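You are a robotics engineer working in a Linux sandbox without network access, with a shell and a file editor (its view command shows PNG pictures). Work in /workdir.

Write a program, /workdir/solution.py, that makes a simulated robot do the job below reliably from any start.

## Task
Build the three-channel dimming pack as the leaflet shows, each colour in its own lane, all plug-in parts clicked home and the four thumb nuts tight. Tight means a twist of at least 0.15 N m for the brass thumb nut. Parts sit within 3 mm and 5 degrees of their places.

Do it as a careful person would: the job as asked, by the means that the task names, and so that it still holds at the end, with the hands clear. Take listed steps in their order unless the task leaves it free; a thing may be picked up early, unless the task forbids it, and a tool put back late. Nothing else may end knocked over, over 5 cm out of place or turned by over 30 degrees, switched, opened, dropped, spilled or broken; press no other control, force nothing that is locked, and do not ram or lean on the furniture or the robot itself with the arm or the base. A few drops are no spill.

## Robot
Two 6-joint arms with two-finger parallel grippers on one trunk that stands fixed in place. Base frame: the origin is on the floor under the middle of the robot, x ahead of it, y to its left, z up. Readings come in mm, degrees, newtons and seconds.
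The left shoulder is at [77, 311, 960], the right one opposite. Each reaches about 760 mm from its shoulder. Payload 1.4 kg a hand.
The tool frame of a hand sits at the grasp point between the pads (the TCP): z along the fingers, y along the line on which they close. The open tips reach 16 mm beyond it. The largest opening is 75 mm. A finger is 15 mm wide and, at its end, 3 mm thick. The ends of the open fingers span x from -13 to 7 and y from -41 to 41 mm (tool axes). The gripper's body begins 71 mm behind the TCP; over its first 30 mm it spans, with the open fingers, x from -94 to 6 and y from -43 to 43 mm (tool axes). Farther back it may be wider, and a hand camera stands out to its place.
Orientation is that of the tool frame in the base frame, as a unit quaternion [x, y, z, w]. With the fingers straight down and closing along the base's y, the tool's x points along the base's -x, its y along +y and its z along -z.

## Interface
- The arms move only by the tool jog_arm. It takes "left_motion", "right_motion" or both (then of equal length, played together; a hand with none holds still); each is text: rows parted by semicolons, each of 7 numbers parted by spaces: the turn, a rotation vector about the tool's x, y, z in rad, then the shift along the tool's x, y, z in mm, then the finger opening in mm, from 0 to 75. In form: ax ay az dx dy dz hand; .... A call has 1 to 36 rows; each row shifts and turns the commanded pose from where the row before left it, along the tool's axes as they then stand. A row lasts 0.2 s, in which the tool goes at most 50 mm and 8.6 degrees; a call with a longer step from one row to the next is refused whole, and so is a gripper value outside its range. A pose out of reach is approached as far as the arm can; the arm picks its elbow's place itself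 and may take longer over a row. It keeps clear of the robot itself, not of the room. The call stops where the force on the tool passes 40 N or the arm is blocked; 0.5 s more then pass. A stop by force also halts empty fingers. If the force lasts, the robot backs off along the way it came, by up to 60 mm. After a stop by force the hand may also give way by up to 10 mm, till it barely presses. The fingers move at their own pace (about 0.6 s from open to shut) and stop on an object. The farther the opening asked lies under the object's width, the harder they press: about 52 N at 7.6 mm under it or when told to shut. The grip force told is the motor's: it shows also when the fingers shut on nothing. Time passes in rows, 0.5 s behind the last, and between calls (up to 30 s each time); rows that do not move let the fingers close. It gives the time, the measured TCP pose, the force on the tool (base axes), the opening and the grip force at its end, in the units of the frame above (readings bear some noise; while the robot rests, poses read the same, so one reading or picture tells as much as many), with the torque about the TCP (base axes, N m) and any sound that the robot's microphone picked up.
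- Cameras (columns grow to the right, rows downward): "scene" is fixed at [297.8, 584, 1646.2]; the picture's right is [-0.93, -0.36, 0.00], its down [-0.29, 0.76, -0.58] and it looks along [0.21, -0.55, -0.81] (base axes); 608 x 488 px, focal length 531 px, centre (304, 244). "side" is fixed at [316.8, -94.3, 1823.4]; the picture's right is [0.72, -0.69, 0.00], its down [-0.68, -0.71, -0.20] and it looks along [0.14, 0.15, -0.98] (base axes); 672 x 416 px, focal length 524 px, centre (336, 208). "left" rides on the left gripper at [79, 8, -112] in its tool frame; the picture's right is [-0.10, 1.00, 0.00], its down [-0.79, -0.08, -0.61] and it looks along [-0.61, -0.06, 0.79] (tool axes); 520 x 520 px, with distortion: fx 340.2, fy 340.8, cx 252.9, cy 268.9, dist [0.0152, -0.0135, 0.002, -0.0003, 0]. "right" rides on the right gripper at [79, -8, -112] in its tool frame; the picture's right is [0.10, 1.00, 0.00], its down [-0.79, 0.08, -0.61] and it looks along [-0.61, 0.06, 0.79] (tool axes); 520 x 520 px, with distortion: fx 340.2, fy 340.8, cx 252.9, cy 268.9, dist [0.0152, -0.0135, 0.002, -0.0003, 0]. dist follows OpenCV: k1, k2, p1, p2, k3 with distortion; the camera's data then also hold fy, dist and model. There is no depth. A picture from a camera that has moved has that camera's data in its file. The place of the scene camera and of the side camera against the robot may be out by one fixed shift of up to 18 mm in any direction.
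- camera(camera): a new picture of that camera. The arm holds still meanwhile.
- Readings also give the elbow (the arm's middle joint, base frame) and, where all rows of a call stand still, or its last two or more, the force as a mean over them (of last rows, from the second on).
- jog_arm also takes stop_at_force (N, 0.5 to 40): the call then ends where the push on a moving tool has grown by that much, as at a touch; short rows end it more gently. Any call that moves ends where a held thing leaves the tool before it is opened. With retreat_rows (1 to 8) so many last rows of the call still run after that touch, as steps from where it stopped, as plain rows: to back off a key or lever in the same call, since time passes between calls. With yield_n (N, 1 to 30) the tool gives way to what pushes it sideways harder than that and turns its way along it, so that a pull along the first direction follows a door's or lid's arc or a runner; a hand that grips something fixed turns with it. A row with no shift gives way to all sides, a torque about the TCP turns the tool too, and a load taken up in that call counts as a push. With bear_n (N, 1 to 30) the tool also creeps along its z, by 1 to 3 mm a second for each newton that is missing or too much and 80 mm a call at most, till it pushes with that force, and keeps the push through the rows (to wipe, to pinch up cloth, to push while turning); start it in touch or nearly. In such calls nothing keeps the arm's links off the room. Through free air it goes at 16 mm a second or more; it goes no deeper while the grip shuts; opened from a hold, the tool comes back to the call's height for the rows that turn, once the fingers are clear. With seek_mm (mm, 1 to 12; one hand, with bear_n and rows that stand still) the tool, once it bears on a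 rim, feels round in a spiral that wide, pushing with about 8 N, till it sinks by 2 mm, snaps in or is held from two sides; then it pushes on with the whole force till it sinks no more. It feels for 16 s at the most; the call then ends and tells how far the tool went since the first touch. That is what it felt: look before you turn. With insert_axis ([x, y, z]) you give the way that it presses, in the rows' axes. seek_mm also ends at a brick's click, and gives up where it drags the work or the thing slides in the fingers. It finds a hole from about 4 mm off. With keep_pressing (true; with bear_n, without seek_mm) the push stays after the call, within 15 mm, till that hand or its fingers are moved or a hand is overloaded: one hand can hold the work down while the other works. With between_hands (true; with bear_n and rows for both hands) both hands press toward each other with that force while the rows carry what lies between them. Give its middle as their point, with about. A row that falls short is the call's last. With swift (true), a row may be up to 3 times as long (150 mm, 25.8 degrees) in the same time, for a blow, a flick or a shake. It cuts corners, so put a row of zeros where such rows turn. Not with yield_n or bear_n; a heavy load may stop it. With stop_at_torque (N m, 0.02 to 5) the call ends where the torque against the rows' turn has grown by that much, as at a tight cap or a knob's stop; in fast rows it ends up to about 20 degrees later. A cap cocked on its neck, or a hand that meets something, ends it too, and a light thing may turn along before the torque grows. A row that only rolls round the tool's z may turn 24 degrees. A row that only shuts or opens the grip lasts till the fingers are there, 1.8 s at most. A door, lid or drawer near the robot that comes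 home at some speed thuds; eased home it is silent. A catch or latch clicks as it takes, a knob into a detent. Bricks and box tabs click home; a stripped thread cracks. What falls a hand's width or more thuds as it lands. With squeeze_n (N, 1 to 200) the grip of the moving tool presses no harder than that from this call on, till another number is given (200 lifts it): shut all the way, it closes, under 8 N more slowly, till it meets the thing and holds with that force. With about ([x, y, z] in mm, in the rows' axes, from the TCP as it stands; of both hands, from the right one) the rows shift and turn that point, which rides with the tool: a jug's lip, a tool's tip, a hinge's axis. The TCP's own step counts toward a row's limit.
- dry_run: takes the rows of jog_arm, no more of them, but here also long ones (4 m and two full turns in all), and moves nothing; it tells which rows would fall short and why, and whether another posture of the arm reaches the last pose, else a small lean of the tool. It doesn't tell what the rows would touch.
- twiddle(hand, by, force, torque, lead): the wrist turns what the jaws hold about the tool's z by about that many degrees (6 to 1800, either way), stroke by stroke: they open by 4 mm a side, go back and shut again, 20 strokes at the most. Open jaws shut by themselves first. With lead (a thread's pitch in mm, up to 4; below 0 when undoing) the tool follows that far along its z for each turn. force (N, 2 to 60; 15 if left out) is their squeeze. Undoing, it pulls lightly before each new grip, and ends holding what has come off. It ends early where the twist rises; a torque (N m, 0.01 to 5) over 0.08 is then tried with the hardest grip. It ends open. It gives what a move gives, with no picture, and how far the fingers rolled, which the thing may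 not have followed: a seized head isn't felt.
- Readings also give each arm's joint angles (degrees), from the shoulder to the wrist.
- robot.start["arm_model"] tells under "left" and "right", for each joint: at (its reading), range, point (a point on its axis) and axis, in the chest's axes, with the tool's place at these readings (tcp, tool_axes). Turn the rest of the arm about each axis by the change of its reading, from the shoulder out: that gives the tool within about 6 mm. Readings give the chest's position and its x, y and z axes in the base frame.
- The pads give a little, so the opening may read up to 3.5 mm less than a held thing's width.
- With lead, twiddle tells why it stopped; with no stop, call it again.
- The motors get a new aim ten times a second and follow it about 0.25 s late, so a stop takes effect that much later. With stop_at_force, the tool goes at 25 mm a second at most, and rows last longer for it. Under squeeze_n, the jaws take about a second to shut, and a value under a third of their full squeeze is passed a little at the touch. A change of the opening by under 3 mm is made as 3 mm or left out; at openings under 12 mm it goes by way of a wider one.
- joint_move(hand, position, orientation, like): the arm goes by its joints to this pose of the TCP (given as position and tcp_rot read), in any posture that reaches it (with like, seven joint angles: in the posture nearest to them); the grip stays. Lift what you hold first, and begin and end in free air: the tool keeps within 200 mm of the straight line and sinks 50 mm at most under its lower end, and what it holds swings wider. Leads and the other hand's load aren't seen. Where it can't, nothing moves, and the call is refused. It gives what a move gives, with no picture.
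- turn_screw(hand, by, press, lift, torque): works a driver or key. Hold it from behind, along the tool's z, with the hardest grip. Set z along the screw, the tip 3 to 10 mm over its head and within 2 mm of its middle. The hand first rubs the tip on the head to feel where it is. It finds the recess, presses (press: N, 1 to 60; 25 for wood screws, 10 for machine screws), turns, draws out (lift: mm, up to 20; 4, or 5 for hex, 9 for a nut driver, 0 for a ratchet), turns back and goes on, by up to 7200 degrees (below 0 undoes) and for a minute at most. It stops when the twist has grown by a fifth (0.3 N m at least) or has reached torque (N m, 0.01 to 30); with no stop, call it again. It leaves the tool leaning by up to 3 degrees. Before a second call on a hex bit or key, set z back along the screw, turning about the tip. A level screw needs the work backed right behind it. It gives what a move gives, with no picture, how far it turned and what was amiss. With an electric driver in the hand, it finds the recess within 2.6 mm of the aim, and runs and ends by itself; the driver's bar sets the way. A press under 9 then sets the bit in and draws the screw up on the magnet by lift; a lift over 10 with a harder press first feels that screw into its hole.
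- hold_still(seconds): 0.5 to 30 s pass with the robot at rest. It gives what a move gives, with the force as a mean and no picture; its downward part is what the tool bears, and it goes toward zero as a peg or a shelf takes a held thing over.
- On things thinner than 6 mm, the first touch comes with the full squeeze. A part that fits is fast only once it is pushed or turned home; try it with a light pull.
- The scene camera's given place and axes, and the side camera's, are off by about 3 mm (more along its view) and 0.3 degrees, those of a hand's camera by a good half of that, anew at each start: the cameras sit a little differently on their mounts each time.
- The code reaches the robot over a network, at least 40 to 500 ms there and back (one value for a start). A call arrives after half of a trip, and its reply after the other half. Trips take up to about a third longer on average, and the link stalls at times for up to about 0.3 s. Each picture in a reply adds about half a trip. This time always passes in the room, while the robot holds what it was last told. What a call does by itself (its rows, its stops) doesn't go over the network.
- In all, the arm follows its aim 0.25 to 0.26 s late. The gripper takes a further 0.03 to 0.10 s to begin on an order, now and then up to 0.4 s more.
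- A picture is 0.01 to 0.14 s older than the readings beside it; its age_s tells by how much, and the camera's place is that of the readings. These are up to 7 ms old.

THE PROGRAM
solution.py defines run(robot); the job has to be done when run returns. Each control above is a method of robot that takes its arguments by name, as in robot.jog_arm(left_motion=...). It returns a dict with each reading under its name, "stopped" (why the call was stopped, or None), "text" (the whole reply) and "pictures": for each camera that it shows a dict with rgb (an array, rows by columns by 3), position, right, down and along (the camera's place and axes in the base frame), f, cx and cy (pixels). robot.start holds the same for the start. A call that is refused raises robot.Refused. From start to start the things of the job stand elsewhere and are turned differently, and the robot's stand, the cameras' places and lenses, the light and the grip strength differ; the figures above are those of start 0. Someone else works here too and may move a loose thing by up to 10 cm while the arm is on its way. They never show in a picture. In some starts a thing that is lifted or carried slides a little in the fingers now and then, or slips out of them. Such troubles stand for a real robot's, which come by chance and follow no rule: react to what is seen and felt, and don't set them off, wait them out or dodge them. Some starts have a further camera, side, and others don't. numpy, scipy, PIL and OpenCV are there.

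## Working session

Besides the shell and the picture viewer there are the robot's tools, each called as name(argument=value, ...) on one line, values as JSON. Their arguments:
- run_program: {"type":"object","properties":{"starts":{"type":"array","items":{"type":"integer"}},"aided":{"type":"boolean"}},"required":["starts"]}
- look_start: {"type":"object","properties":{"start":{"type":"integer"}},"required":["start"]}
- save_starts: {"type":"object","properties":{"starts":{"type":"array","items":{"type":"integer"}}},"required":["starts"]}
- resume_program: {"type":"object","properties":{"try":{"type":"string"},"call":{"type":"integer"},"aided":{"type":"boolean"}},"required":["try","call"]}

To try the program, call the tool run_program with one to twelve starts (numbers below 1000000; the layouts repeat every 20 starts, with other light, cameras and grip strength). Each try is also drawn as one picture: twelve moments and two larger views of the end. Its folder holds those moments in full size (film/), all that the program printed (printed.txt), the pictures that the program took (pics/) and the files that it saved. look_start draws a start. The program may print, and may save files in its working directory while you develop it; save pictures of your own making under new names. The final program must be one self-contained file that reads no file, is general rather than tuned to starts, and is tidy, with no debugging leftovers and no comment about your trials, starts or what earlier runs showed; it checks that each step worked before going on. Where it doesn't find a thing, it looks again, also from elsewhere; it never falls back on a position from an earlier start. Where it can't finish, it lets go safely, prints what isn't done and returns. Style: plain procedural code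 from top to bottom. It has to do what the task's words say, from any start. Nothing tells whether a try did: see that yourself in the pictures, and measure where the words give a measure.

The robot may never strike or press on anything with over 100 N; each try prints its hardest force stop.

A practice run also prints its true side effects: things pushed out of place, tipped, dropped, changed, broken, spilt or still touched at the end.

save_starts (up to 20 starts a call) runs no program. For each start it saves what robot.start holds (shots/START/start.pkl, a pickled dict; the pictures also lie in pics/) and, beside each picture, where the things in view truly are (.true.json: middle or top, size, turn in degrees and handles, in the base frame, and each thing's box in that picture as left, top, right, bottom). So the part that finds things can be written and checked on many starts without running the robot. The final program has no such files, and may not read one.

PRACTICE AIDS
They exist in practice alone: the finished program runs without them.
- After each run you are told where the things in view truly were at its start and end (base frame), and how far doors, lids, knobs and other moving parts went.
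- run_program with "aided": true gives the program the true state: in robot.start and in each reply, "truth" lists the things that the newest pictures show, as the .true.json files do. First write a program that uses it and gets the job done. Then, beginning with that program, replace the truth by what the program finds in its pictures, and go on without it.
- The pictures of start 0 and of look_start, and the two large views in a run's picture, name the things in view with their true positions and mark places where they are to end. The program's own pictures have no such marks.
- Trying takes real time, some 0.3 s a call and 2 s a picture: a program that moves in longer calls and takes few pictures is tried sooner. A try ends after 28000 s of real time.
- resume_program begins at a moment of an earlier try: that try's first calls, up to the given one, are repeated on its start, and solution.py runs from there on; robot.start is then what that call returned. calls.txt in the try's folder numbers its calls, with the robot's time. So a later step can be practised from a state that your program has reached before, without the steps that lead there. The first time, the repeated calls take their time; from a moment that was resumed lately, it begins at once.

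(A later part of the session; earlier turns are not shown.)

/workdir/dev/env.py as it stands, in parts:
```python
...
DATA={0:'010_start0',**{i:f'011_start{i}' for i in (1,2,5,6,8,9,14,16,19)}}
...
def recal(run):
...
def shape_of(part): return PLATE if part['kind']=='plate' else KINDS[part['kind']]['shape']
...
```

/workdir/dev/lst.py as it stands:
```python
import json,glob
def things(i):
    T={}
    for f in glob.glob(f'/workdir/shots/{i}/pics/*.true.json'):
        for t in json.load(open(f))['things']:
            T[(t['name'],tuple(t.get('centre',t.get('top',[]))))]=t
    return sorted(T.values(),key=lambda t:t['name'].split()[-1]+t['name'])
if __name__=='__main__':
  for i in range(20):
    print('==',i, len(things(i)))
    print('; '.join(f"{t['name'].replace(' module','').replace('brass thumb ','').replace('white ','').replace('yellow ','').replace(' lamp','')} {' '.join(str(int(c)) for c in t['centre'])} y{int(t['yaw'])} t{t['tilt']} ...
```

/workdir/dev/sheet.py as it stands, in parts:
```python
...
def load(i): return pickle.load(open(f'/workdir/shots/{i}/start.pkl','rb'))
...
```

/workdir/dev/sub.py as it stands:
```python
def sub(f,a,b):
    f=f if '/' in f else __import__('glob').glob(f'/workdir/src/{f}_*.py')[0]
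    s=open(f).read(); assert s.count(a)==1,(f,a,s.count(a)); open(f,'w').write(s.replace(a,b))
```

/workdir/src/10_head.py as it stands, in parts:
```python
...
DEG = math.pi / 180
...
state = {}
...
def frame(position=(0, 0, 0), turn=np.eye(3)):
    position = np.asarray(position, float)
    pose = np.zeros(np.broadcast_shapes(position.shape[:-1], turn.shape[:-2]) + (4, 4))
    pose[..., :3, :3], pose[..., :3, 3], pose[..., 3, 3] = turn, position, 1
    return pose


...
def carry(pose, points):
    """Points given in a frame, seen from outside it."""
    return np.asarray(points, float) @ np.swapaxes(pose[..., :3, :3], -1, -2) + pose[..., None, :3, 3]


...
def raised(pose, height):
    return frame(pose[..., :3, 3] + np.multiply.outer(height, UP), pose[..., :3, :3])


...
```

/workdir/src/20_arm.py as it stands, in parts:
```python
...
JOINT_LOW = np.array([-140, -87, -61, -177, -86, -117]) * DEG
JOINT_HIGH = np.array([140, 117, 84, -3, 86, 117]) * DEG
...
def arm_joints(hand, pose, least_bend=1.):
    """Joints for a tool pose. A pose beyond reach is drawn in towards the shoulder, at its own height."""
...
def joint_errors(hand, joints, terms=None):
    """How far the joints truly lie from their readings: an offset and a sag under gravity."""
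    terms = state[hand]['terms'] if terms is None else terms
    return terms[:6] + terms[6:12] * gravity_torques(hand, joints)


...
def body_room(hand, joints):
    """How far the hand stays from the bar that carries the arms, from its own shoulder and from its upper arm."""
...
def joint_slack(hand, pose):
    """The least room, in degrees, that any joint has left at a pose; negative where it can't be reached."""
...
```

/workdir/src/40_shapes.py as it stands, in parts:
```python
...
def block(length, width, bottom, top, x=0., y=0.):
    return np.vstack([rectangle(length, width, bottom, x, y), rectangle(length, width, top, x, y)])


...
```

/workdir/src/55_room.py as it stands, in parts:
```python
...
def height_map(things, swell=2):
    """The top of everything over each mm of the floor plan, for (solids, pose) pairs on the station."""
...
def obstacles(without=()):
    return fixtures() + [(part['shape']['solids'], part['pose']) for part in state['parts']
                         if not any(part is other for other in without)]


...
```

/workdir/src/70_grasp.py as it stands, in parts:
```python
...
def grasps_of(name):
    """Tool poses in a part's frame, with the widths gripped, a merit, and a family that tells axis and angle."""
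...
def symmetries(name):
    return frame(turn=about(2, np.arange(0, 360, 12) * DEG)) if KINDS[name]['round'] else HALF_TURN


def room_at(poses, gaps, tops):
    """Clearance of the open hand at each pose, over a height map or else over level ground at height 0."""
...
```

```bash
cd /workdir && cat src/88_case* src/90_job* dev/hooks.py dev/x6.py dev/build.py dev/tflow.py dev/t29.py
```

```text
# ---------------------------------------------------------------------------------------------------- moving the case

WORKING_X, LONGEST_PULL, HOOK_DEPTH, HOOK_ROOM = 410., 140., 15., 6.


def refind_case():
    """Looks for the case where it was last seen, and wherever else a view suggests."""
    last = state['case']
    for hand in sorted(HANDS, key=lambda hand: hand != nearer_hand(last[:3, 3])):
        for angles, distance in (((0, 15), 290), ((45, 25), 340), ((-45, 25), 400)):
            for view in close_views(hand, last[:3, 3], [angles], distance):
                guesses = [guess @ inverse(PLATE_SEAT) for guess in guess_plate(view)] if fitted_at(PLATE_SEAT) else guess_case(view)
                for guess in (last, *guesses):
                    move_case(guess)
                    try:
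                        return see_case(view)
                    except Trouble:
                        move_case(last)
    raise Trouble('the case was not found again')


def clear_the_way(distance):
    """Moves aside whatever lies where the case is to be drawn."""
    lane = [([block(distance + 30, 266, -TABLE_DROP, 0, -distance / 2 - 66)], state['case'])]
    state['reserved'] = lane
    for _ in range(14):
        if len(state['parts']) < state['counted']:
            search()
        tops = height_map(lane, 0)
        in_the_way = [part for part in loose(state['parts']) if part['kind'] != 'plate'
                      and clearance(tops, part['pose'], part['shape']['corners']) < 100]
        if not in_the_way:
            return
        if not any(move_aside(part) for part in sorted(in_the_way, key=lambda part: -part['pose'][2, 3])):
            break
    raise Trouble('the way for the case could not be cleared')


def draw_case_near():
    """Hooks the open fingers behind the near wall and draws the case to where the arms can press firmly."""
    drawn = -carry(inverse(state['station']), [state['case'][:3, 3]])[0, 0]
    distance = min(state['case'][0, 3] - WORKING_X, LONGEST_PULL - drawn)
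    if distance < 15:
        return
    clear_the_way(distance)
    refind_case()
    tilts = np.arange(0, 41, 3) * DEG
    hooks = frame([[HOOK_ROOM - 63.3 + HOOK_DEPTH * math.tan(tilt), 0, RIM - HOOK_DEPTH] for tilt in tilts], tool_turn(0., tilts))
    hooks = hooks @ frame([-FINGER_EDGE, 0, -FINGER[0, 0]])
    start, end = state['case'], state['case'] @ frame([-distance, 0, 0])
    scores = {hand: ease(hand, start @ hooks, 75., height_map(obstacles(), 1)) + ease(hand, end @ hooks, 75., None) for hand in HANDS}
    hand = max(HANDS, key=lambda hand: scores[hand].max())
    if scores[hand].max() < NO / 2:
        raise Trouble('the case is out of reach')
    hook = hooks[scores[hand].argmax()]
    #D log('hook',hand,tiltyaw(start@hook),distance)
    take_turn(hand)
    travel(hand, raised(start @ hook, APPROACH), 75.)
    creep(hand, start @ hook, 1.2)
    follow(hand, straight(hand, tool_pose(hand), end @ frame([-HOOK_ROOM - 2, 0, 0]) @ hook), .2)
    move_case(end)
    follow(hand, straight(hand, tool_pose(hand), end @ frame([2, 0, 0]) @ hook), .3)
    rise(hand)
    state['reserved'] = []
    refind_case()
    #D log('DRAWN',step_between(end,state['case'])/U6)
    if np.linalg.norm(step_between(end, state['case'])[:3]) > 20:
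        raise Trouble('the case did not follow')


def put_case_back():
    """Takes the finished pack by its handles and slides it to where the case stood."""
    if np.linalg.norm(step_between(state['case'], state['station'])[:3]) < 30:
        return
    refind_case()
    plan = plate_grasp(fitted_at(PLATE_SEAT), state['case'] @ PLATE_SEAT, state['station'] @ PLATE_SEAT)
    hand, grasp = plan['hand'], PLATE_SEAT @ plan['grasp']
    take_turn(hand)
    travel(hand, raised(state['case'] @ grasp, APPROACH), 75.)
    creep(hand, raised(see_case(look(hand)) @ grasp, APPROACH), 1.5)
    creep(hand, state['case'] @ grasp, 1.)
    if abs(set_gap(hand, 0.) - HANDLE_SPAN) > 4:
        raise Trouble('the fingers missed the handles')
    follow(hand, straight(hand, tool_pose(hand), state['station'] @ grasp), .2)
    move_case(state['station'])
    relax(hand)
    set_gap(hand, 75.)
    rise(hand)
    refind_case()
    #D log('BACK',step_between(state['station'],state['case'])/U6)
    if np.linalg.norm(step_between(state['case'], state['station'])[:3]) > 30:
        raise Trouble('the pack did not follow')


# ---------------------------------------------------------------------------------------------------- the job

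def move_aside(part):
    """Moves a part to a free place. Tells whether anything has changed."""
    known = part.get('examined')
    part = look_closely(part)
    plan = part and plan_aside(part)
    #D log('aside',plan and (plan['hand'],plan['width'],'%.1f'%plan['score'],tiltyaw(part['pose']@plan['turned']@plan['grasp']),tiltyaw(plan['release']@plan['grasp']),carry(inverse(state['station']),[plan['rest'][:3,3]])[0]))
    if plan:
        pick(part, plan)
        set_down(plan)
    return bool(plan) or not known


def neighbours(part, within):
    """Loose parts that lie close to a part, the nearest first."""
    distances = [(np.linalg.norm((other['pose'] - part['pose'])[:2, 3]), k) for k, other in enumerate(state['parts'])
                 if other is not part and other['kind'] != 'plate' and not other.get('fitted')]
    return [state['parts'][k] for distance, k in sorted(distances) if distance < within]


def covering(part):
    return [other for other in neighbours(part, 26) if other['pose'][2, 3] > part['pose'][2, 3] + 8]


def fetch(name, colour, seat):
    """Takes up a part in a grip with which it can be fitted, after regrasps if need be. Gives the plan for that."""
    for _ in range(12):
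        if not loose(parts_of(name, colour)) or len(state['parts']) < state['counted']:
            search()
        goal = state['case'] @ seat
        choices = sorted(loose(parts_of(name, colour)), key=lambda part: (
            part.get('blocked', 0), bool(covering(part)), not part.get('staged'), np.linalg.norm((part['pose'] - goal)[:3, 3])))
        if not choices:
            raise Trouble(f'no {colour} {name} was found')
        part = look_closely(choices[0])
        if not part or part['kind'] != name or any(move_aside(other) for other in covering(part)):
            continue
        plan = plan_move(part, goal)
        #D log('plan',brief(part),plan and (plan['hand'],float(plan['width']),'%.1f'%plan['score'],tiltyaw(part['pose']@plan['turned']@plan['grasp']),tiltyaw(plan.get('seat',plan.get('release'))@plan['grasp']),'seat' in plan))
        if not plan:
            part.update(examined=False, blocked=part.get('blocked', 0) + 1)
            any(move_aside(other) for other in neighbours(part, 75))
            continue
        pick(part, plan)
        if 'seat' in plan:
            return plan
        set_down(plan)
    raise Trouble(f'no {colour} {name} could be taken up')


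def fit_part(name, colour, seat):
    if name == 'plate' and not fitted_at(seat):
        fit_plate()
    elif not fitted_at(seat):
        (start_nut if name == 'nut' else plug_in)(fetch(name, colour, seat))
    if name == 'nut' and not fitted_at(seat).get('tight'):
        run_down(fitted_at(seat), seat)


def leaflet():
    """The parts in the leaflet's order, each with its colour and its seat on the case."""
    lanes, top = list(zip(LANES, LANE_COLOURS)), RIM + 3
    modules = [(name, colour if name == 'dimmer' else KINDS[name]['colours'][0], frame([x, y, KINDS[name]['size'][2] / 2]))
               for name, (x, *_) in SOCKETS.items() for y, colour in lanes]
    nuts = [('nut', 'yellow', frame([x, y, top + 8.5])) for x, y in STUDS]
    lenses = [('lens', colour, frame([SOCKETS['fuse'][0], y, top + 4])) for y, colour in lanes]
    knobs = [('knob', colour, frame([SOCKETS['dimmer'][0], y, top + 10])) for y, colour in lanes]
    return [*modules, ('plate', 'black', PLATE_SEAT), *nuts, *lenses, *knobs]


def free_hands():
    """Puts back what a hand still holds, opens the fingers and lifts the hands clear."""
    for hand in HANDS:
        part, gap = state[hand].get('held'), reading(hand, 'finger_gap')
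        if part and abs(gap - part['gap']) < 3 and part['kind'] != 'plate':
            set_down(dict(hand=hand, release=part['pose'], rest=part['pose']))
        elif part and abs(gap - part['gap']) < 3:
            travel(hand, raised(part['pose'] @ inverse(part['grip']), 14))
            creep(hand, part['pose'] @ inverse(part['grip']), 1.5)
            let_go(hand, part['pose'], OPENING)
        state[hand].pop('held', None)
        set_gap(hand, reading(hand, 'finger_gap') + OPENING, squeeze_n=FULL_GRIP)
        rise(hand)


def persist(step, *arguments):
    """Carries out a step; after trouble it frees the hands, gets its bearings and tries again."""
    for state['setbacks'] in range(7):
        try:
            if state['setbacks']:
                free_hands()
                refind_case()
            return step(*arguments)
        except (Trouble, state['robot'].Refused) as trouble:
            print(f'Trouble: {trouble}')
            #D log('TROUBLE',trouble); checkpoint('trouble')
    raise Trouble('too many setbacks')


def run(robot):
    state.clear()
    try:
        begin(robot)
        persist(search)
        persist(draw_case_near)
        for step in leaflet():
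            persist(fit_part, *step)
        persist(put_case_back)
    except (Trouble, robot.Refused) as trouble:
        print(f'Stopped: {trouble}')
    free_hands()
    for hand in HANDS:
        park(hand)
import pickle, os, sys, time, traceback
np.set_printoptions(precision=2,suppress=True,linewidth=220)
U6=np.array([1,1,1,DEG,DEG,DEG])
START=int(os.getcwd().split('start')[-1].split('_')[0]) if 'start' in os.getcwd() else 0
DBG=dict(n=0,tag='',calls=0)
class Counting:
    def __init__(s,robot): s.r=robot; s.start=robot.start; s.Refused=robot.Refused
    def __getattr__(s,name):
        f=getattr(s.r,name)
        def g(*a,**k):
            DBG['calls']+=1; r=f(*a,**k)
            if name!='camera':
                t=r['text']; snd=[l for l in t.split('\n') if any(w in l.lower() for w in ('sound','heard','click','thud','crack','microphone'))]
                if snd or r['stopped']: log('  !!',name,r['stopped'],snd)
            return r
        return g
def look(camera):
    r=state['robot'].camera(camera=camera); state['sounds']+=r['text'].partition('heard:')[2]; p=r['pictures'][camera]; v=make_view(p,camera if camera in HANDS else None); DBG['n']+=1; v['n']=DBG['n']
    q=dict(p); q['rgb']=cv2.imencode('.png',p['rgb'])[1]
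    slim=lambda x:x and {k:w for k,w in x.items() if k!='shape'}
    extra=dict(parts=[slim(x) for x in state['parts']],held=slim(state[camera].get('held')),grey=state[camera].get('grey'),doubt=state.get('doubt'),numbers=state['numbers']) if v['hand'] else None
    pickle.dump(dict(p=q,hand=v['hand'],gap=v.get('gap'),joints=v.get('joints'),tag=DBG['tag'],extra=extra,terms=state[camera]['terms'] if v['hand'] else None,mount=state[camera]['mount'] if v['hand'] else None,case=state.get('case'),clock=state['reply']['clock']),open(f"v{DBG['n']:04d}.pkl",'wb'))
    return v
def shape_of(part): return PLATE if part['kind']=='plate' else KINDS[part['kind']]['shape']
def checkpoint(name=''):
    S={k:v for k,v in state.items() if k!='robot' and not isinstance(k,tuple)}; S['reply']={k:v for k,v in state['reply'].items() if k!='pictures'}
    pickle.dump((S,dict(DBG)),open(f"ck{DBG['calls']}.pkl",'wb')); log('CK',DBG['calls'],name)
def resume(robot):
    """True if the try is a resumed one; the state is then loaded."""
    if robot.start.get('clock',1)==0: return False
    run,call=open('/workdir/tmp/resume.txt').read().split()
    S,D=pickle.load(open(f'/workdir/runs/{run}/ck{call}.pkl','rb')); state.clear(); state.update(S); DBG.update(D); state['robot']=robot
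    for p in state['parts']+[state[h]['held'] for h in HANDS if state[h].get('held')]: p['shape']=shape_of(p)
    return True
_log=open('log.txt','a',buffering=1)
def log(*a): print(f"[{state['reply'].get('clock',0):.0f} c{DBG['calls']} v{DBG['n']}]",*a,file=_log)
def tiltyaw(T): return 't%.0f y%.0f'%(math.asin(np.clip(T[2,0],-1,1))/DEG*-1, math.atan2(-T[0,1],T[1,1])/DEG)
def brief(p): return f"{p['colour']} {p['kind']} {carry(inverse(state['case']),[p['pose'][:3,3]])[0].round(1)} tilt {math.acos(np.clip(p['pose'][2,2],-1,1))/DEG:.0f}"+''.join(f' {k} {p[k]:.2f}' for k in ('score','lead','marks','sunk') if k in p)
_resume=resume
def resume(robot):
    ok=_resume(robot)
    if ok: state.setdefault('station',state['case']); state.setdefault('sounds','')
    return ok
def run(robot):
    robot=Counting(robot)
    try:
        if not resume(robot):
            DBG['tag']='cal'; begin(robot); log('case',state['numbers'][42:],'start',START); checkpoint('calibrated')
        else:
            free_hands()
        DBG['tag']='work'
        if not state['counted']: persist(search); checkpoint('surveyed')
        if not any(p.get('fitted') for p in state['parts']): persist(draw_case_near); checkpoint('drawn')
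        for step in leaflet():
            c=DBG['calls']; persist(fit_part,*step)
            if DBG['calls']>c: checkpoint('FITTED %s %s'%step[:2])
        persist(put_case_back); log('ALL DONE')
    except (Trouble,robot.Refused) as e: log('STOPPED',e)
    except Exception: log('CRASH',traceback.format_exc()); checkpoint('crash'); return
    free_hands()
    for hand in HANDS: park(hand)
"""build.py [extra files]: with extra files, lines starting with '#D ' become live debugging code; without, they are dropped."""
import glob,sys,re
def source(): return ''.join(open(f).read() for f in sorted(glob.glob('/workdir/src/[0-9]*.py')))
if __name__=='__main__':
    s=source()
    s=re.sub(r'(?m)^(\s*?)#D ',r'\1',s) if sys.argv[1:] else re.sub(r'(?m)^ *#D .*\n','',s)
    for f in sys.argv[1:]: s+='\n\n'+open(f).read()
    open('/workdir/solution.py','w').write(s.rstrip('\n')+'\n'); print(s.count('\n'),'lines')
from env import *
def tiltyaw(T): return 't%.0f y%.0f'%(math.asin(np.clip(T[2,0],-1,1))/DEG*-1, math.atan2(-T[0,1],T[1,1])/DEG)
def desc(p,plan):
    if not plan: return ' NONE'
    return f" | {plan['hand'][0]} w{plan['width']:.0f} {plan['score']:.1f} {tiltyaw(p['pose']@plan['turned']@plan['grasp'])} > {tiltyaw(plan.get('seat',plan.get('release'))@plan['grasp'])} {'SEAT' if 'seat' in plan else carry(inverse(state['station']),[plan['rest'][:3,3]])[0,:2].round()}"
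R=[x for s in 'ab' for x in pickle.load(open(f'../tmp/close{s}.pkl','rb'))]
for i in eval(sys.argv[1]):
    recal(DATA[i]); state.update(station=state['case'],rack=[block(132,232,-20,0,27,-262)],reserved=[],setbacks=0)
    state['parts']=[dict(r,shape=shape_of(r)) for j,k,r in R if j==i]+[dict(kind='plate',colour='black',shape=PLATE,pose=state['case']@frame([27,-262,4]))]
    distance=min(state['case'][0,3]-WORKING_X,LONGEST_PULL); print('==',i,state['case'][:2,3],distance); t=time.time()
    if distance>15:
        lane=[([block(distance + 30, 266, -TABLE_DROP, 0, -distance / 2 - 66)], state['case'])]; state['reserved']=lane; tops=height_map(lane,0)
        for p in state['parts']:
            if p['kind']!='plate' and tops[tuple(np.rint(carry(p['pose'],p['shape']['corners'])[:,:2]-MAP_CORNER).astype(int).T)].max()>700:
                plan=plan_aside(p); print('aside',p['kind'],f"tilt {math.acos(np.clip(p['pose'][2,2],-1,1))/DEG:.0f}",desc(p,plan))
                if plan: p['pose']=plan['rest']; p['staged']=p.get('staged',0)+1
        tilts = np.arange(0, 41, 3) * DEG
        hooks = frame([[HOOK_ROOM - 63.3 + HOOK_DEPTH * math.tan(tilt), 0, RIM - HOOK_DEPTH] for tilt in tilts], tool_turn(0., tilts))@ frame([-FINGER_EDGE, 0, -FINGER[0, 0]])
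        start, end = state['case'], state['case'] @ frame([-distance, 0, 0])
        for h in HANDS: print(h,(ease(h, start @ hooks, 75., height_map(obstacles(), 1)) + ease(h, end @ hooks, 75., None)).clip(-9).round(1))
        move_case(end); state['reserved']=[]
    for name,c,seat in leaflet():
        if name=='plate':
            p=parts_of('plate')[0]; plan=plate_grasp(p,p['pose'],state['case']@seat); print('plate',plan['hand'],tiltyaw(plan['grasp'])); p['pose']=state['case']@seat; p['fitted']=True; continue
        P=loose(parts_of(name,c))
        if not P: continue
        goal=state['case']@seat; p=min(P,key=lambda p:(not p.get('staged'),np.linalg.norm((p['pose']-goal)[:3,3]))); out=f'{name} tilt {math.acos(np.clip(p["pose"][2,2],-1,1))/DEG:.0f}:'
        for step in range(4):
            plan=plan_move(p,goal); out+=desc(p,plan)
            if not plan or 'seat' in plan: break
            p['pose']=plan['rest']; p['staged']=p.get('staged',0)+1
        if plan and 'seat' in plan:
            if name=='nut': out+=' stroke %d'%len(longest_stroke(plan['hand'],plan['seat']@plan['grasp'],goal[:3,3]))+' %d %s'%(len(nut_stroke(plan['hand'],goal[:3,3])),tiltyaw(nut_stroke(plan['hand'],goal[:3,3])[0]))
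            else:
                h=plan['hand']; J=readings_for(h,plan['seat']@plan['grasp']); out+=' F %.0f'%(11.3*DEG/abs((arm_jacobian(h,J,goal[:3,3]).T@np.r_[0,0,-1,0,0,0]/STIFFNESS*1.07)[1]))
        p['pose']=goal; p['fitted']=True; print(out)
    print('time',time.time()-t)
from env import *
R=[x for s in 'ab' for x in pickle.load(open(f'../tmp/close{s}.pkl','rb'))]
for i,name in ((6,'fuse'),(19,'nut')):
    recal(DATA[i]); state.update(station=state['case'],rack=[block(132,232,-20,0,27,-262)],reserved=[],setbacks=0)
    state['parts']=[dict(r,shape=shape_of(r)) for j,k,r in R if j==i]
    for p in state['parts']:
        q=carry(inverse(state['station']),[p['pose'][:3,3]])[0]
        now=ways_to_take(p,height_map(obstacles([p]))); state_parts=state['parts']; state['parts']=[p]; alone=ways_to_take(p,height_map(obstacles([p]))); state['parts']=state_parts
        print(i,p['kind'],q.round(),p['pose'][:2,3].round(),'up',p['pose'][:3,2].round(2),[(now[h].max(0)>NO/2).sum() for h in HANDS],[(alone[h].max(0)>NO/2).sum() for h in HANDS])
```

```bash
cd /workdir/dev && cat sub.py && python3 - <<'E'
from sub import sub
sub('65',"resting = lean < 1 and abs(sunk) < 4\n            found.append(dict(kind=name, colour=colour, shape=shape, pose=raised(placed, .5 * sunk * resting), resting=resting,",
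"resting = lean < 1 and -4 < sunk < 7\n            placed = raised(placed, max(.5 * sunk * resting, sunk - 1))\n            found.append(dict(kind=name, colour=colour, shape=shape, pose=placed, resting=resting,")
E
cat > t30.py <<'E'
from env import *
R=[x for s in 'ab' for x in pickle.load(open(f'../tmp/close{s}.pkl','rb'))]
i=19
recal(DATA[i]); state.update(station=state['case'],rack=[block(132,232,-20,0,27,-262)],reserved=[],setbacks=0)
P=[dict(r,shape=shape_of(r)) for j,k,r in R if j==i]
for p in P:
    if p['kind']=='nut' and p['pose'][0,3]<200:
        state['parts']=[p]
        print(p['pose'].round(2), carry(p['pose'],p['shape']['corners'])[:,2].min())
        g=grasps_of('nut'); poses=(p['pose']@symmetries('nut')[:,None]@g['poses']).reshape(-1,4,4)
        able=(poses[:,2,2]<-.55)&(np.abs(poses[:,2,1])<.8); poses=poses[able]
        room=room_at(poses,np.full(len(poses),33.),height_map(obstacles([p])))
        hand='left'
        true = arm_joints(hand, frame(-state[hand]['terms'][18:]) @ poses); read = true - joint_errors(hand, true)
        sl=np.minimum(read - JOINT_LOW, JOINT_HIGH - read)/DEG; br=body_room(hand,read)
        ok=room>1.2
        print(len(poses),ok.sum())
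        k=np.argsort(-np.minimum(sl.min(1),br/3)*ok-1e3*ok)[:10]
        for j in k: print((read[j]/DEG).round(0),'room %.1f body %.1f'%(room[j],br[j]), joint_slack(hand,raised(poses[j],26.)).round(1))
E
python3 t30.py
```

```text
def sub(f,a,b):
    f=f if '/' in f else __import__('glob').glob(f'/workdir/src/{f}_*.py')[0]
    s=open(f).read(); assert s.count(a)==1,(f,a,s.count(a)); open(f,'w').write(s.replace(a,b))
[[  0.78   0.48  -0.41 183.44]
 [ -0.54   0.84  -0.04 330.93]
 [  0.32   0.25   0.91 748.69]
 [  0.     0.     0.     1.  ]] 738.0326757136414
43713 3241
[ 10.  32.  45. -51.   3.  -6.] room 1.7 body -2.5 -0.8
[ 10.  30.  48. -55.   2.  -6.] room 1.2 body -5.1 -2.1
[ 18.  30.  48. -54.  -3.  -5.] room 1.8 body -6.2 -2.5
[ 18.  29.  48. -53.  -3.  -6.] room 4.7 body -7.3 -2.7
[ 10.  29.  49. -55.   2.  -6.] room 2.3 body -7.8 -3.0
[ 18.  30.  48. -54.  -3.  -6.] room 2.8 body -7.9 -3.1
[ 10.  28.  49. -54.   2.  -6.] room 4.1 body -8.9 -3.2
[ 18.  29.  48. -54.  -3.  -6.] room 4.6 body -9.0 -3.3
[ 10.  29.  49. -55.   2.  -6.] room 1.4 body -9.4 -3.6
[ 18.  30.  49. -55.  -3.  -6.] room 2.0 body -9.5 -3.7
```

```bash
cd /workdir && python3 dev/build.py dev/hooks.py dev/x6.py
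```

```text
2098 lines
```

run_program(starts=[21,22])

```text
start 21: the program ran to its end; ended at 536 s after 296 calls; force stops 0; side effects: none; picture: runs/033_start21/film.png
truly, at the start (base frame, mm): black face plate middle [476.0, -253.0, 778.0], turned -90.0 degrees; white outlet module middle [509.0, 323.0, 767.0], turned -90.0 degrees; white outlet module middle [509.0, 253.0, 767.0], turned -90.0 degrees; white outlet module middle [330.0, 84.0, 767.0], turned 33.0 degrees; yellow fuse middle [317.0, 319.0, 757.0], turned 120.0 degrees; yellow fuse middle [328.0, 38.0, 757.0], turned 0.0 degrees; yellow fuse middle [443.0, 158.0, 757.0], turned -139.0 degrees; red dimmer module middle [510.0, 173.0, 766.0], turned 117.0 degrees; green dimmer module middle [401.0, 197.0, 766.0], turned 106.0 degrees; blue dimmer module middle [219.0, 326.0, 760.0], turned -162.0 degrees; brass thumb nut middle [436.0, 397.0, 752.0], turned -1.0 degrees; brass thumb nut middle [231.0, 173.0, 746.0], turned -158.0 degrees; brass thumb nut middle [214.0, 234.0, 746.0], turned -50.0 degrees; brass thumb nut middle [304.0, 187.0, 757.0], turned 67.0 degrees; red lamp lens middle [359.0, -228.0, 758.0], turned -153.0 degrees; green lamp lens middle [383.0, -364.0, 758.0], turned 31.0 degrees
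truly, at the end (base frame, mm): black face plate middle [476.0, -253.0, 778.0], turned -90.0 degrees; white outlet module middle [509.0, 323.0, 767.0], turned -90.0 degrees; white outlet module middle [509.0, 253.0, 767.0], turned -90.0 degrees; white outlet module middle [277.0, 128.0, 767.0], turned 31.0 degrees; yellow fuse middle [317.0, 319.0, 757.0], turned 121.0 degrees; yellow fuse middle [282.0, -36.0, 762.0], turned -150.0 degrees; yellow fuse middle [443.0, 158.0, 757.0], turned -139.0 degrees; red dimmer module middle [510.0, 173.0, 766.0], turned 117.0 degrees; green dimmer module middle [401.0, 197.0, 766.0], turned 107.0 degrees; blue dimmer module middle [219.0, 326.0, 760.0], turned -162.0 degrees; brass thumb nut middle [436.0, 397.0, 752.0], turned -1.0 degrees; brass thumb nut middle [231.0, 173.0, 746.0], turned -158.0 degrees; brass thumb nut middle [214.0, 234.0, 746.0], turned -50.0 degrees; brass thumb nut middle [304.0, 187.0, 757.0], turned 67.0 degrees; red lamp lens middle [359.0, -228.0, 758.0], turned -153.0 degrees; green lamp lens middle [383.0, -364.0, 758.0], turned 31.0 degrees
Trouble: the case did not follow
Trouble: the case did not follow
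Trouble: the case did not follow
Trouble: the case did not follow
Trouble: the case did not follow
Trouble: the case did not follow
Trouble: the case did not follow

start 22: the program ran to its end; ended at 451 s after 264 calls; force stops 0; side effects: none; picture: runs/033_start22/film.png
truly, at the start (base frame, mm): black face plate middle [576.0, -403.0, 778.0], turned -90.0 degrees; white outlet module middle [571.0, 175.0, 767.0], turned 96.0 degrees; white outlet module middle [618.0, 33.0, 767.0], turned 131.0 degrees; white outlet module middle [551.0, 35.0, 767.0], turned 139.0 degrees; yellow fuse middle [533.0, 157.0, 757.0], turned 87.0 degrees; yellow fuse middle [424.0, -70.0, 757.0], turned -180.0 degrees; yellow fuse middle [488.0, 4.0, 757.0], turned 86.0 degrees; red dimmer module middle [477.0, 53.0, 766.0], turned -106.0 degrees; green dimmer module middle [394.0, -119.0, 766.0], turned -179.0 degrees; blue dimmer module middle [433.0, 245.0, 761.0], turned 104.0 degrees; brass thumb nut middle [373.0, 198.0, 757.0], turned -172.0 degrees; brass thumb nut middle [388.0, 146.0, 757.0], turned -54.0 degrees; brass thumb nut middle [366.0, 23.0, 757.0], turned -46.0 degrees; brass thumb nut middle [334.0, 125.0, 749.0], turned -172.0 degrees; red lamp lens middle [419.0, -415.0, 758.0], turned 126.0 degrees; green lamp lens middle [378.0, -463.0, 758.0], turned 93.0 degrees
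truly, at the end (base frame, mm): black face plate middle [576.0, -403.0, 778.0], turned -90.0 degrees; white outlet module middle [571.0, 175.0, 767.0], turned 96.0 degrees; white outlet module middle [618.0, 33.0, 767.0], turned 131.0 degrees; white outlet module middle [551.0, 35.0, 767.0], turned 139.0 degrees; yellow fuse middle [533.0, 157.0, 757.0], turned 87.0 degrees; yellow fuse middle [450.0, 94.0, 762.0], turned 111.0 degrees; yellow fuse middle [481.0, 152.0, 757.0], turned 147.0 degrees; red dimmer module middle [477.0, 53.0, 766.0], turned -106.0 degrees; green dimmer module middle [408.0, 73.0, 774.0], turned -49.0 degrees; blue dimmer module middle [433.0, 245.0, 761.0], turned 104.0 degrees; brass thumb nut middle [373.0, 198.0, 757.0], turned -172.0 degrees; brass thumb nut middle [388.0, 146.0, 757.0], turned -54.0 degrees; brass thumb nut middle [508.0, 99.0, 757.0], turned 161.0 degrees; brass thumb nut middle [334.0, 125.0, 749.0], turned -172.0 degrees; red lamp lens middle [419.0, -415.0, 758.0], turned 126.0 degrees; green lamp lens middle [378.0, -463.0, 758.0], turned 93.0 degrees
Trouble: the case did not follow
Trouble: the right arm fell short of its goal
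Trouble: the right arm fell short of its goal
Trouble: the right arm fell short of its goal
Trouble: the right arm fell short of its goal
Trouble: the right arm fell short of its goal
Trouble: the right arm fell short of its goal
```

```bash
cd /workdir; grep -v "refit\|creep\|line_up\|found" runs/033_start21/log.txt | cut -c1-200 | head -70; echo; grep -v "refit\|creep\|line_up\|found" runs/033_start22/log.txt | cut -c1-200 | head -70
```

```text
[90 c50 v23] case [463.78   1.96  -0.01] start 21
[90 c50 v23] CK 50 calibrated
[165 c93 v44] CK 93 surveyed
[188 c99 v47]   examined white outlet [-118.9   74.4    7.9] tilt 179 score -0.28 lead 0.06 marks 0.00 sunk -2.37 3 views
[188 c99 v47] aside None
[278 c149 v71]   examined yellow fuse [-122.2   28.2   -3. ] tilt 89 score 0.68 lead 0.17 marks 0.00 sunk -0.84 3 views
[278 c149 v71] aside ('right', np.float64(24.0), '1.2', 't53 y89', 't-30 y-60', array([-170.  ,  -42.  ,    1.35]))
[300 c162 v72]     shut 22.9 for 24.0 53.1
[324 c175 v75]     case match 0.68 n 1172 [ 1.33  1.96 -0.04 -0.02  0.17  0.23]
[324 c175 v75] hook left t-0 y-0 53.78194813887325
[338 c182 v76]     case match 0.20 n 1215 [ 2.95 -1.33  2.76 -0.13 -0.22  0.95]
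[338 c182 v76]     case match 0.22 n 1225 [ 8.7  -3.93  0.63 -0.01  0.28  1.36]
[338 c182 v76]     case match 0.66 n 1269 [-0.14  0.12 -0.2  -0.1   0.19  0.15]
[338 c182 v76] DRAWN [46.85 -3.26  0.    0.    0.    1.15]
[338 c182 v76] TROUBLE the case did not follow
[338 c182 v76] CK 182 trouble
[345 c188 v77]     case match 0.69 n 1190 [1.03 0.86 0.37 0.01 0.06 0.01]
[347 c190 v78]     case match 0.67 n 1193 [-0.31  0.36 -0.47  0.09  0.08  0.05]
[347 c190 v78] hook left t-0 y1 49.20081688371721
[360 c197 v79]     case match 0.20 n 1199 [ 0.33  0.84  3.16 -0.17 -0.1   1.07]
[360 c197 v79]     case match 0.21 n 1201 [ 1.46 -2.12  1.51  0.31 -0.17  1.76]
[360 c197 v79]     case match 0.66 n 1254 [ 0.08  0.15  0.1  -0.14  0.12  0.07]
[360 c197 v79] DRAWN [44.34 -0.23  0.    0.    0.    1.49]
[360 c197 v79] TROUBLE the case did not follow
[360 c197 v79] CK 197 trouble
[368 c203 v80]     case match 0.67 n 1194 [-0.45  0.04 -1.05  0.01  0.19 -0.07]
[370 c205 v81]     case match 0.69 n 1181 [ 0.33 -0.84  0.36 -0.17  0.09  0.08]
[370 c205 v81] hook left t-0 y2 43.58655468682309
[393 c217 v82]     case match 0.22 n 1172 [-1.1  -1.78 -0.09 -0.03 -0.05  0.66]
[393 c217 v82]     case match 0.22 n 1171 [-1.1  -1.82  0.14 -0.16 -0.15  0.76]
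[393 c217 v82]     case match 0.78 n 1241 [ 1.27  0.31 -0.37  0.03  0.19 -0.13]
[393 c217 v82] DRAWN [42.18  0.49  0.    0.    0.    0.76]
[393 c217 v82] TROUBLE the case did not follow
[393 c217 v82] CK 217 trouble
[400 c223 v83]     case match 0.80 n 1167 [-1.83  2.44  0.21 -0.02  0.04  0.37]
[407 c226 v84]     case match 0.67 n 1191 [-0.06 -0.56 -0.06  0.06  0.19 -0.28]
[407 c226 v84] hook left t-0 y3 40.71318872142945
[424 c234 v85]     case match 0.24 n 1179 [-0.17  1.45 -2.04  0.01 -0.06  0.24]
[424 c234 v85]     case match 0.25 n 1174 [ 2.87 -3.09 -0.04 -0.07  0.17  0.41]
[424 c234 v85]     case match 0.79 n 1238 [ 1.28  0.1  -0.08 -0.08  0.14 -0.18]
[424 c234 v85] DRAWN [40.94 -0.66  0.    0.    0.    0.5 ]
[424 c234 v85] TROUBLE the case did not follow
[424 c234 v85] CK 234 trouble
[432 c240 v86]     case match 0.81 n 1187 [-1.49  2.35  0.71 -0.02  0.01  0.31]
[439 c243 v87]     case match 0.66 n 1184 [ 0.07 -0.14 -0.53  0.04  0.09 -0.01]
[439 c243 v87] hook left t-0 y4 39.45791984686747
[458 c252 v88]     case match 0.24 n 1179 [-1.58 -1.78 -0.37 -0.07  0.16  0.99]
[458 c252 v88]     case match 0.23 n 1162 [-6.72 -2.11  0.32 -0.43 -0.34  1.1 ]
[458 c252 v88]     case match 0.80 n 1240 [ 1.3   0.49 -0.43 -0.07  0.18 -0.28]
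[458 c252 v88] DRAWN [36.34  1.54  0.    0.    0.    1.06]
[458 c252 v88] TROUBLE the case did not follow
[458 c252 v88] CK 252 trouble
[465 c258 v89]     case match 0.79 n 1185 [0.39 0.27 0.68 0.02 0.01 0.06]
[467 c260 v90]     case match 0.80 n 1171 [-0.27  0.37  0.41  0.14  0.08 -0.1 ]
[467 c260 v90] hook left t-0 y5 36.89437434006561
[492 c272 v91]     case match 0.24 n 1179 [-0.36 -1.74  0.03 -0.02  0.16 -0.26]
[492 c272 v91]     case match 0.24 n 1167 [-4.45 -1.94  0.4  -0.25 -0.17 -0.3 ]
[492 c272 v91]     case match 0.79 n 1242 [ 1.1  -0.06 -0.08 -0.02  0.19 -0.04]
[492 c272 v91] DRAWN [37.71  1.47  0.    0.    0.   -0.22]
[492 c272 v91] TROUBLE the case did not follow
[492 c272 v91] CK 272 trouble
[500 c278 v92]     case match 0.82 n 1175 [-1.78  2.47  0.2  -0.04 -0.    0.32]
[507 c281 v93]     case match 0.67 n 1181 [ 1.74  0.06 -0.1   0.    0.02 -0.06]
[507 c281 v93] hook left t-0 y5 35.80459964725458
[526 c291 v94]     case match 0.28 n 1161 [ 1.69 -2.18 -0.34  0.01  0.   -0.23]
[526 c291 v94]     case match 0.27 n 1160 [ 1.76 -2.19 -0.41  0.04  0.02 -0.26]
[526 c291 v94]     case match 0.79 n 1242 [ 0.42 -0.1  -0.27 -0.06  0.06 -0.19]
[526 c291 v94] DRAWN [34.58  0.64  0.    0.    0.   -0.06]
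[526 c291 v94] TROUBLE the case did not follow
[526 c291 v94] CK 291 trouble

[80 c50 v23] case [ 540.03 -143.52   -0.  ] start 22
[80 c50 v23] CK 50 calibrated
[153 c93 v44] CK 93 surveyed
[178 c100 v47]   examined green dimmer [-156.2   11.5    6.3] tilt 90 score 0.78 lead 0.35 marks 0.53 sunk -1.72 3 views
[178 c100 v47] aside ('left', np.float64(36.0), '2.4', 't50 y-90', 't-34 y40', array([-144. ,  210. ,    2.3]))
[198 c110 v48]     shut 35.0 for 36.0 57.4
[224 c124 v53]   examined yellow fuse [-125.8   71.7   -2.5] tilt 90 score 0.70 lead 0.15 marks 0.00 sunk -2.14 3 views
[224 c124 v53] aside ('right', np.float64(24.0), '0.3', 't-26 y90', 't52 y20', array([-92.  , 238.  ,   1.35]))
[239 c134 v54]     shut 23.0 for 24.0 58.0
[270 c152 v59]   examined yellow fuse [-61.5 145.6  -3. ] tilt 89 score 0.75 lead 0.22 marks 0.00 sunk -1.03 3 views
[270 c152 v59] aside ('left', np.float64(24.0), '0.2', 't11 y-4', 't10 y60', array([-66. , 294. ,  -3.7]))
[283 c161 v60]     shut 23.2 for 24.0 58.2
[300 c171 v63]     case match 0.75 n 1203 [-0.23 -0.33  0.25  0.02  0.07 -0.11]
[300 c171 v63] hook right t-0 y-0 130.0274776108239
[313 c178 v64]     case match 0.08 n 1198 [-1.52  0.92 -1.61  0.06  0.01 -0.08]
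[313 c178 v64]     case match 0.12 n 1196 [-9.33  4.59  1.51  0.06  0.41  0.32]
[313 c178 v64]     case match 0.74 n 1147 [-0.87  0.15 -0.71  0.06  0.15  0.1 ]
[313 c178 v64] DRAWN [105.94   1.68   0.     0.     0.    -2.02]
[313 c178 v64] TROUBLE the case did not follow
[313 c178 v64] CK 178 trouble
[320 c184 v65]     case match 0.79 n 1198 [ 0.94  0.09 -0.6   0.12  0.19 -0.16]
[322 c186 v66]     case match 0.78 n 1205 [ 0.48 -0.76  0.16  0.11  0.06 -0.03]
[322 c186 v66] hook right t-0 y-3 106.65135322137178
[334 c193 v66] TROUBLE the right arm fell short of its goal
[334 c193 v66] CK 193 trouble
[340 c197 v66] TROUBLE the right arm fell short of its goal
[340 c197 v66] CK 197 trouble
[347 c204 v67]     case match 0.23 n 1206 [ 1.81 -0.04  0.41 -0.42 -0.1  -2.02]
[347 c204 v67]     case match 0.26 n 1212 [ 3.56 -0.44 -0.62  0.08  0.19 -2.69]
[347 c204 v67]     case match 0.79 n 1116 [ 1.73  0.04 -0.28  0.05  0.08 -0.53]
[350 c206 v68]     case match 0.78 n 1188 [ 1.18  0.    0.51  0.03 -0.14 -0.29]
[350 c206 v68] hook right t-0 y-5 82.10381948163985
[359 c211 v68] TROUBLE the right arm fell short of its goal
[359 c211 v68] CK 211 trouble
[365 c215 v68] TROUBLE the right arm fell short of its goal
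[365 c215 v68] CK 215 trouble
[374 c223 v69]     case match 0.27 n 1211 [-4.34  2.34  1.49 -0.33 -0.38 -1.68]
[374 c223 v69]     case match 0.76 n 1164 [-17.82   4.03   0.5    0.17   0.03  -2.09]
[389 c230 v72]   examined yellow nut [-137.6  139.7   -0.6] tilt 0 score 0.70 lead 0.34 marks 0.95 sunk -0.65 3 views
[389 c230 v72] aside ('left', np.float64(24.0), '6.0', 't-4 y-144', 't-4 y60', array([-40., 238.,  -1.]))
[404 c237 v73]     shut 22.5 for 24.0 58.2
[424 c247 v76]     case match 0.77 n 1172 [-0.32 -0.58  0.22 -0.04 -0.24 -0.07]
[424 c247 v76] hook right t-0 y-8 65.46999313628584
[436 c254 v76] TROUBLE the right arm fell short of its goal
[436 c254 v76] CK 254 trouble
[442 c258 v76] TROUBLE the right arm fell short of its goal
[442 c258 v76] CK 258 trouble
[442 c258 v76] STOPPED too many setbacks
```

View /workdir/runs/033_start21/film.png

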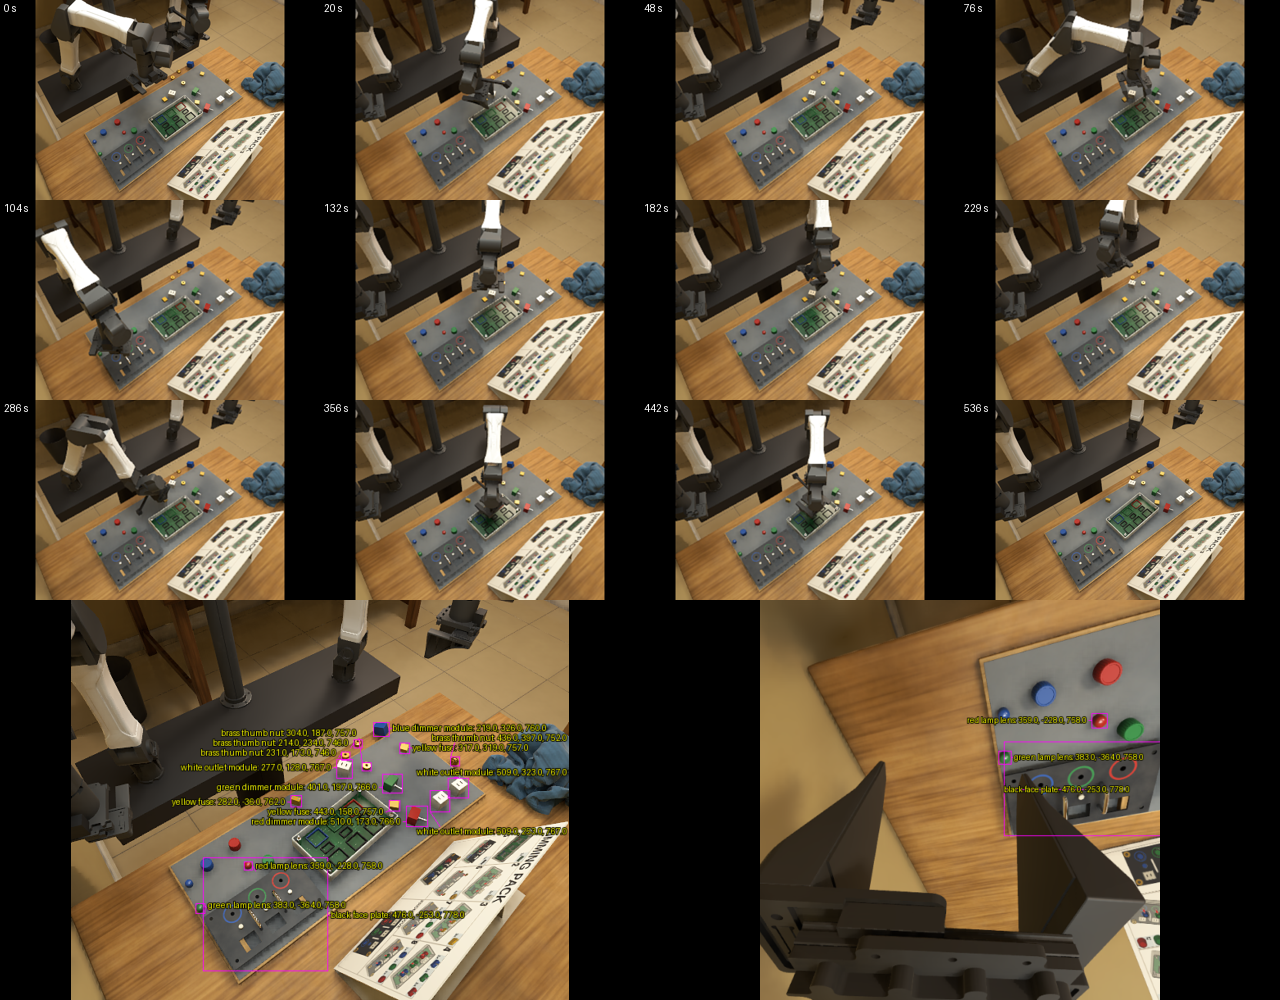

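```bash
cd /workdir && ls runs/033_start22 | grep -v "^v0\|^ck" ; sed -n 170,196p runs/033_start22/calls.txt | cut -c1-260
```

```text
calls.txt
film
film.png
log.txt
pics
printed.txt
solution.py
170 299.8 s jog_arm
171 300.2 s camera
172 302.3 s jog_arm
173 303.8 s jog_arm
174 308.0 s jog_arm
175 309.2 s jog_arm
176 310.9 s jog_arm
177 312.9 s jog_arm
178 313.2 s camera
179 314.9 s jog_arm
180 316.1 s jog_arm
181 317.2 s jog_arm
182 318.4 s jog_arm
183 319.9 s jog_arm
184 320.2 s camera
185 321.8 s jog_arm
186 322.1 s camera
187 324.3 s jog_arm
188 325.7 s jog_arm
189 327.0 s jog_arm
190 328.2 s jog_arm
191 329.5 s jog_arm
192 330.7 s jog_arm
193 334.4 s jog_arm
194 335.7 s jog_arm
195 336.9 s jog_arm
196 338.0 s jog_arm
```

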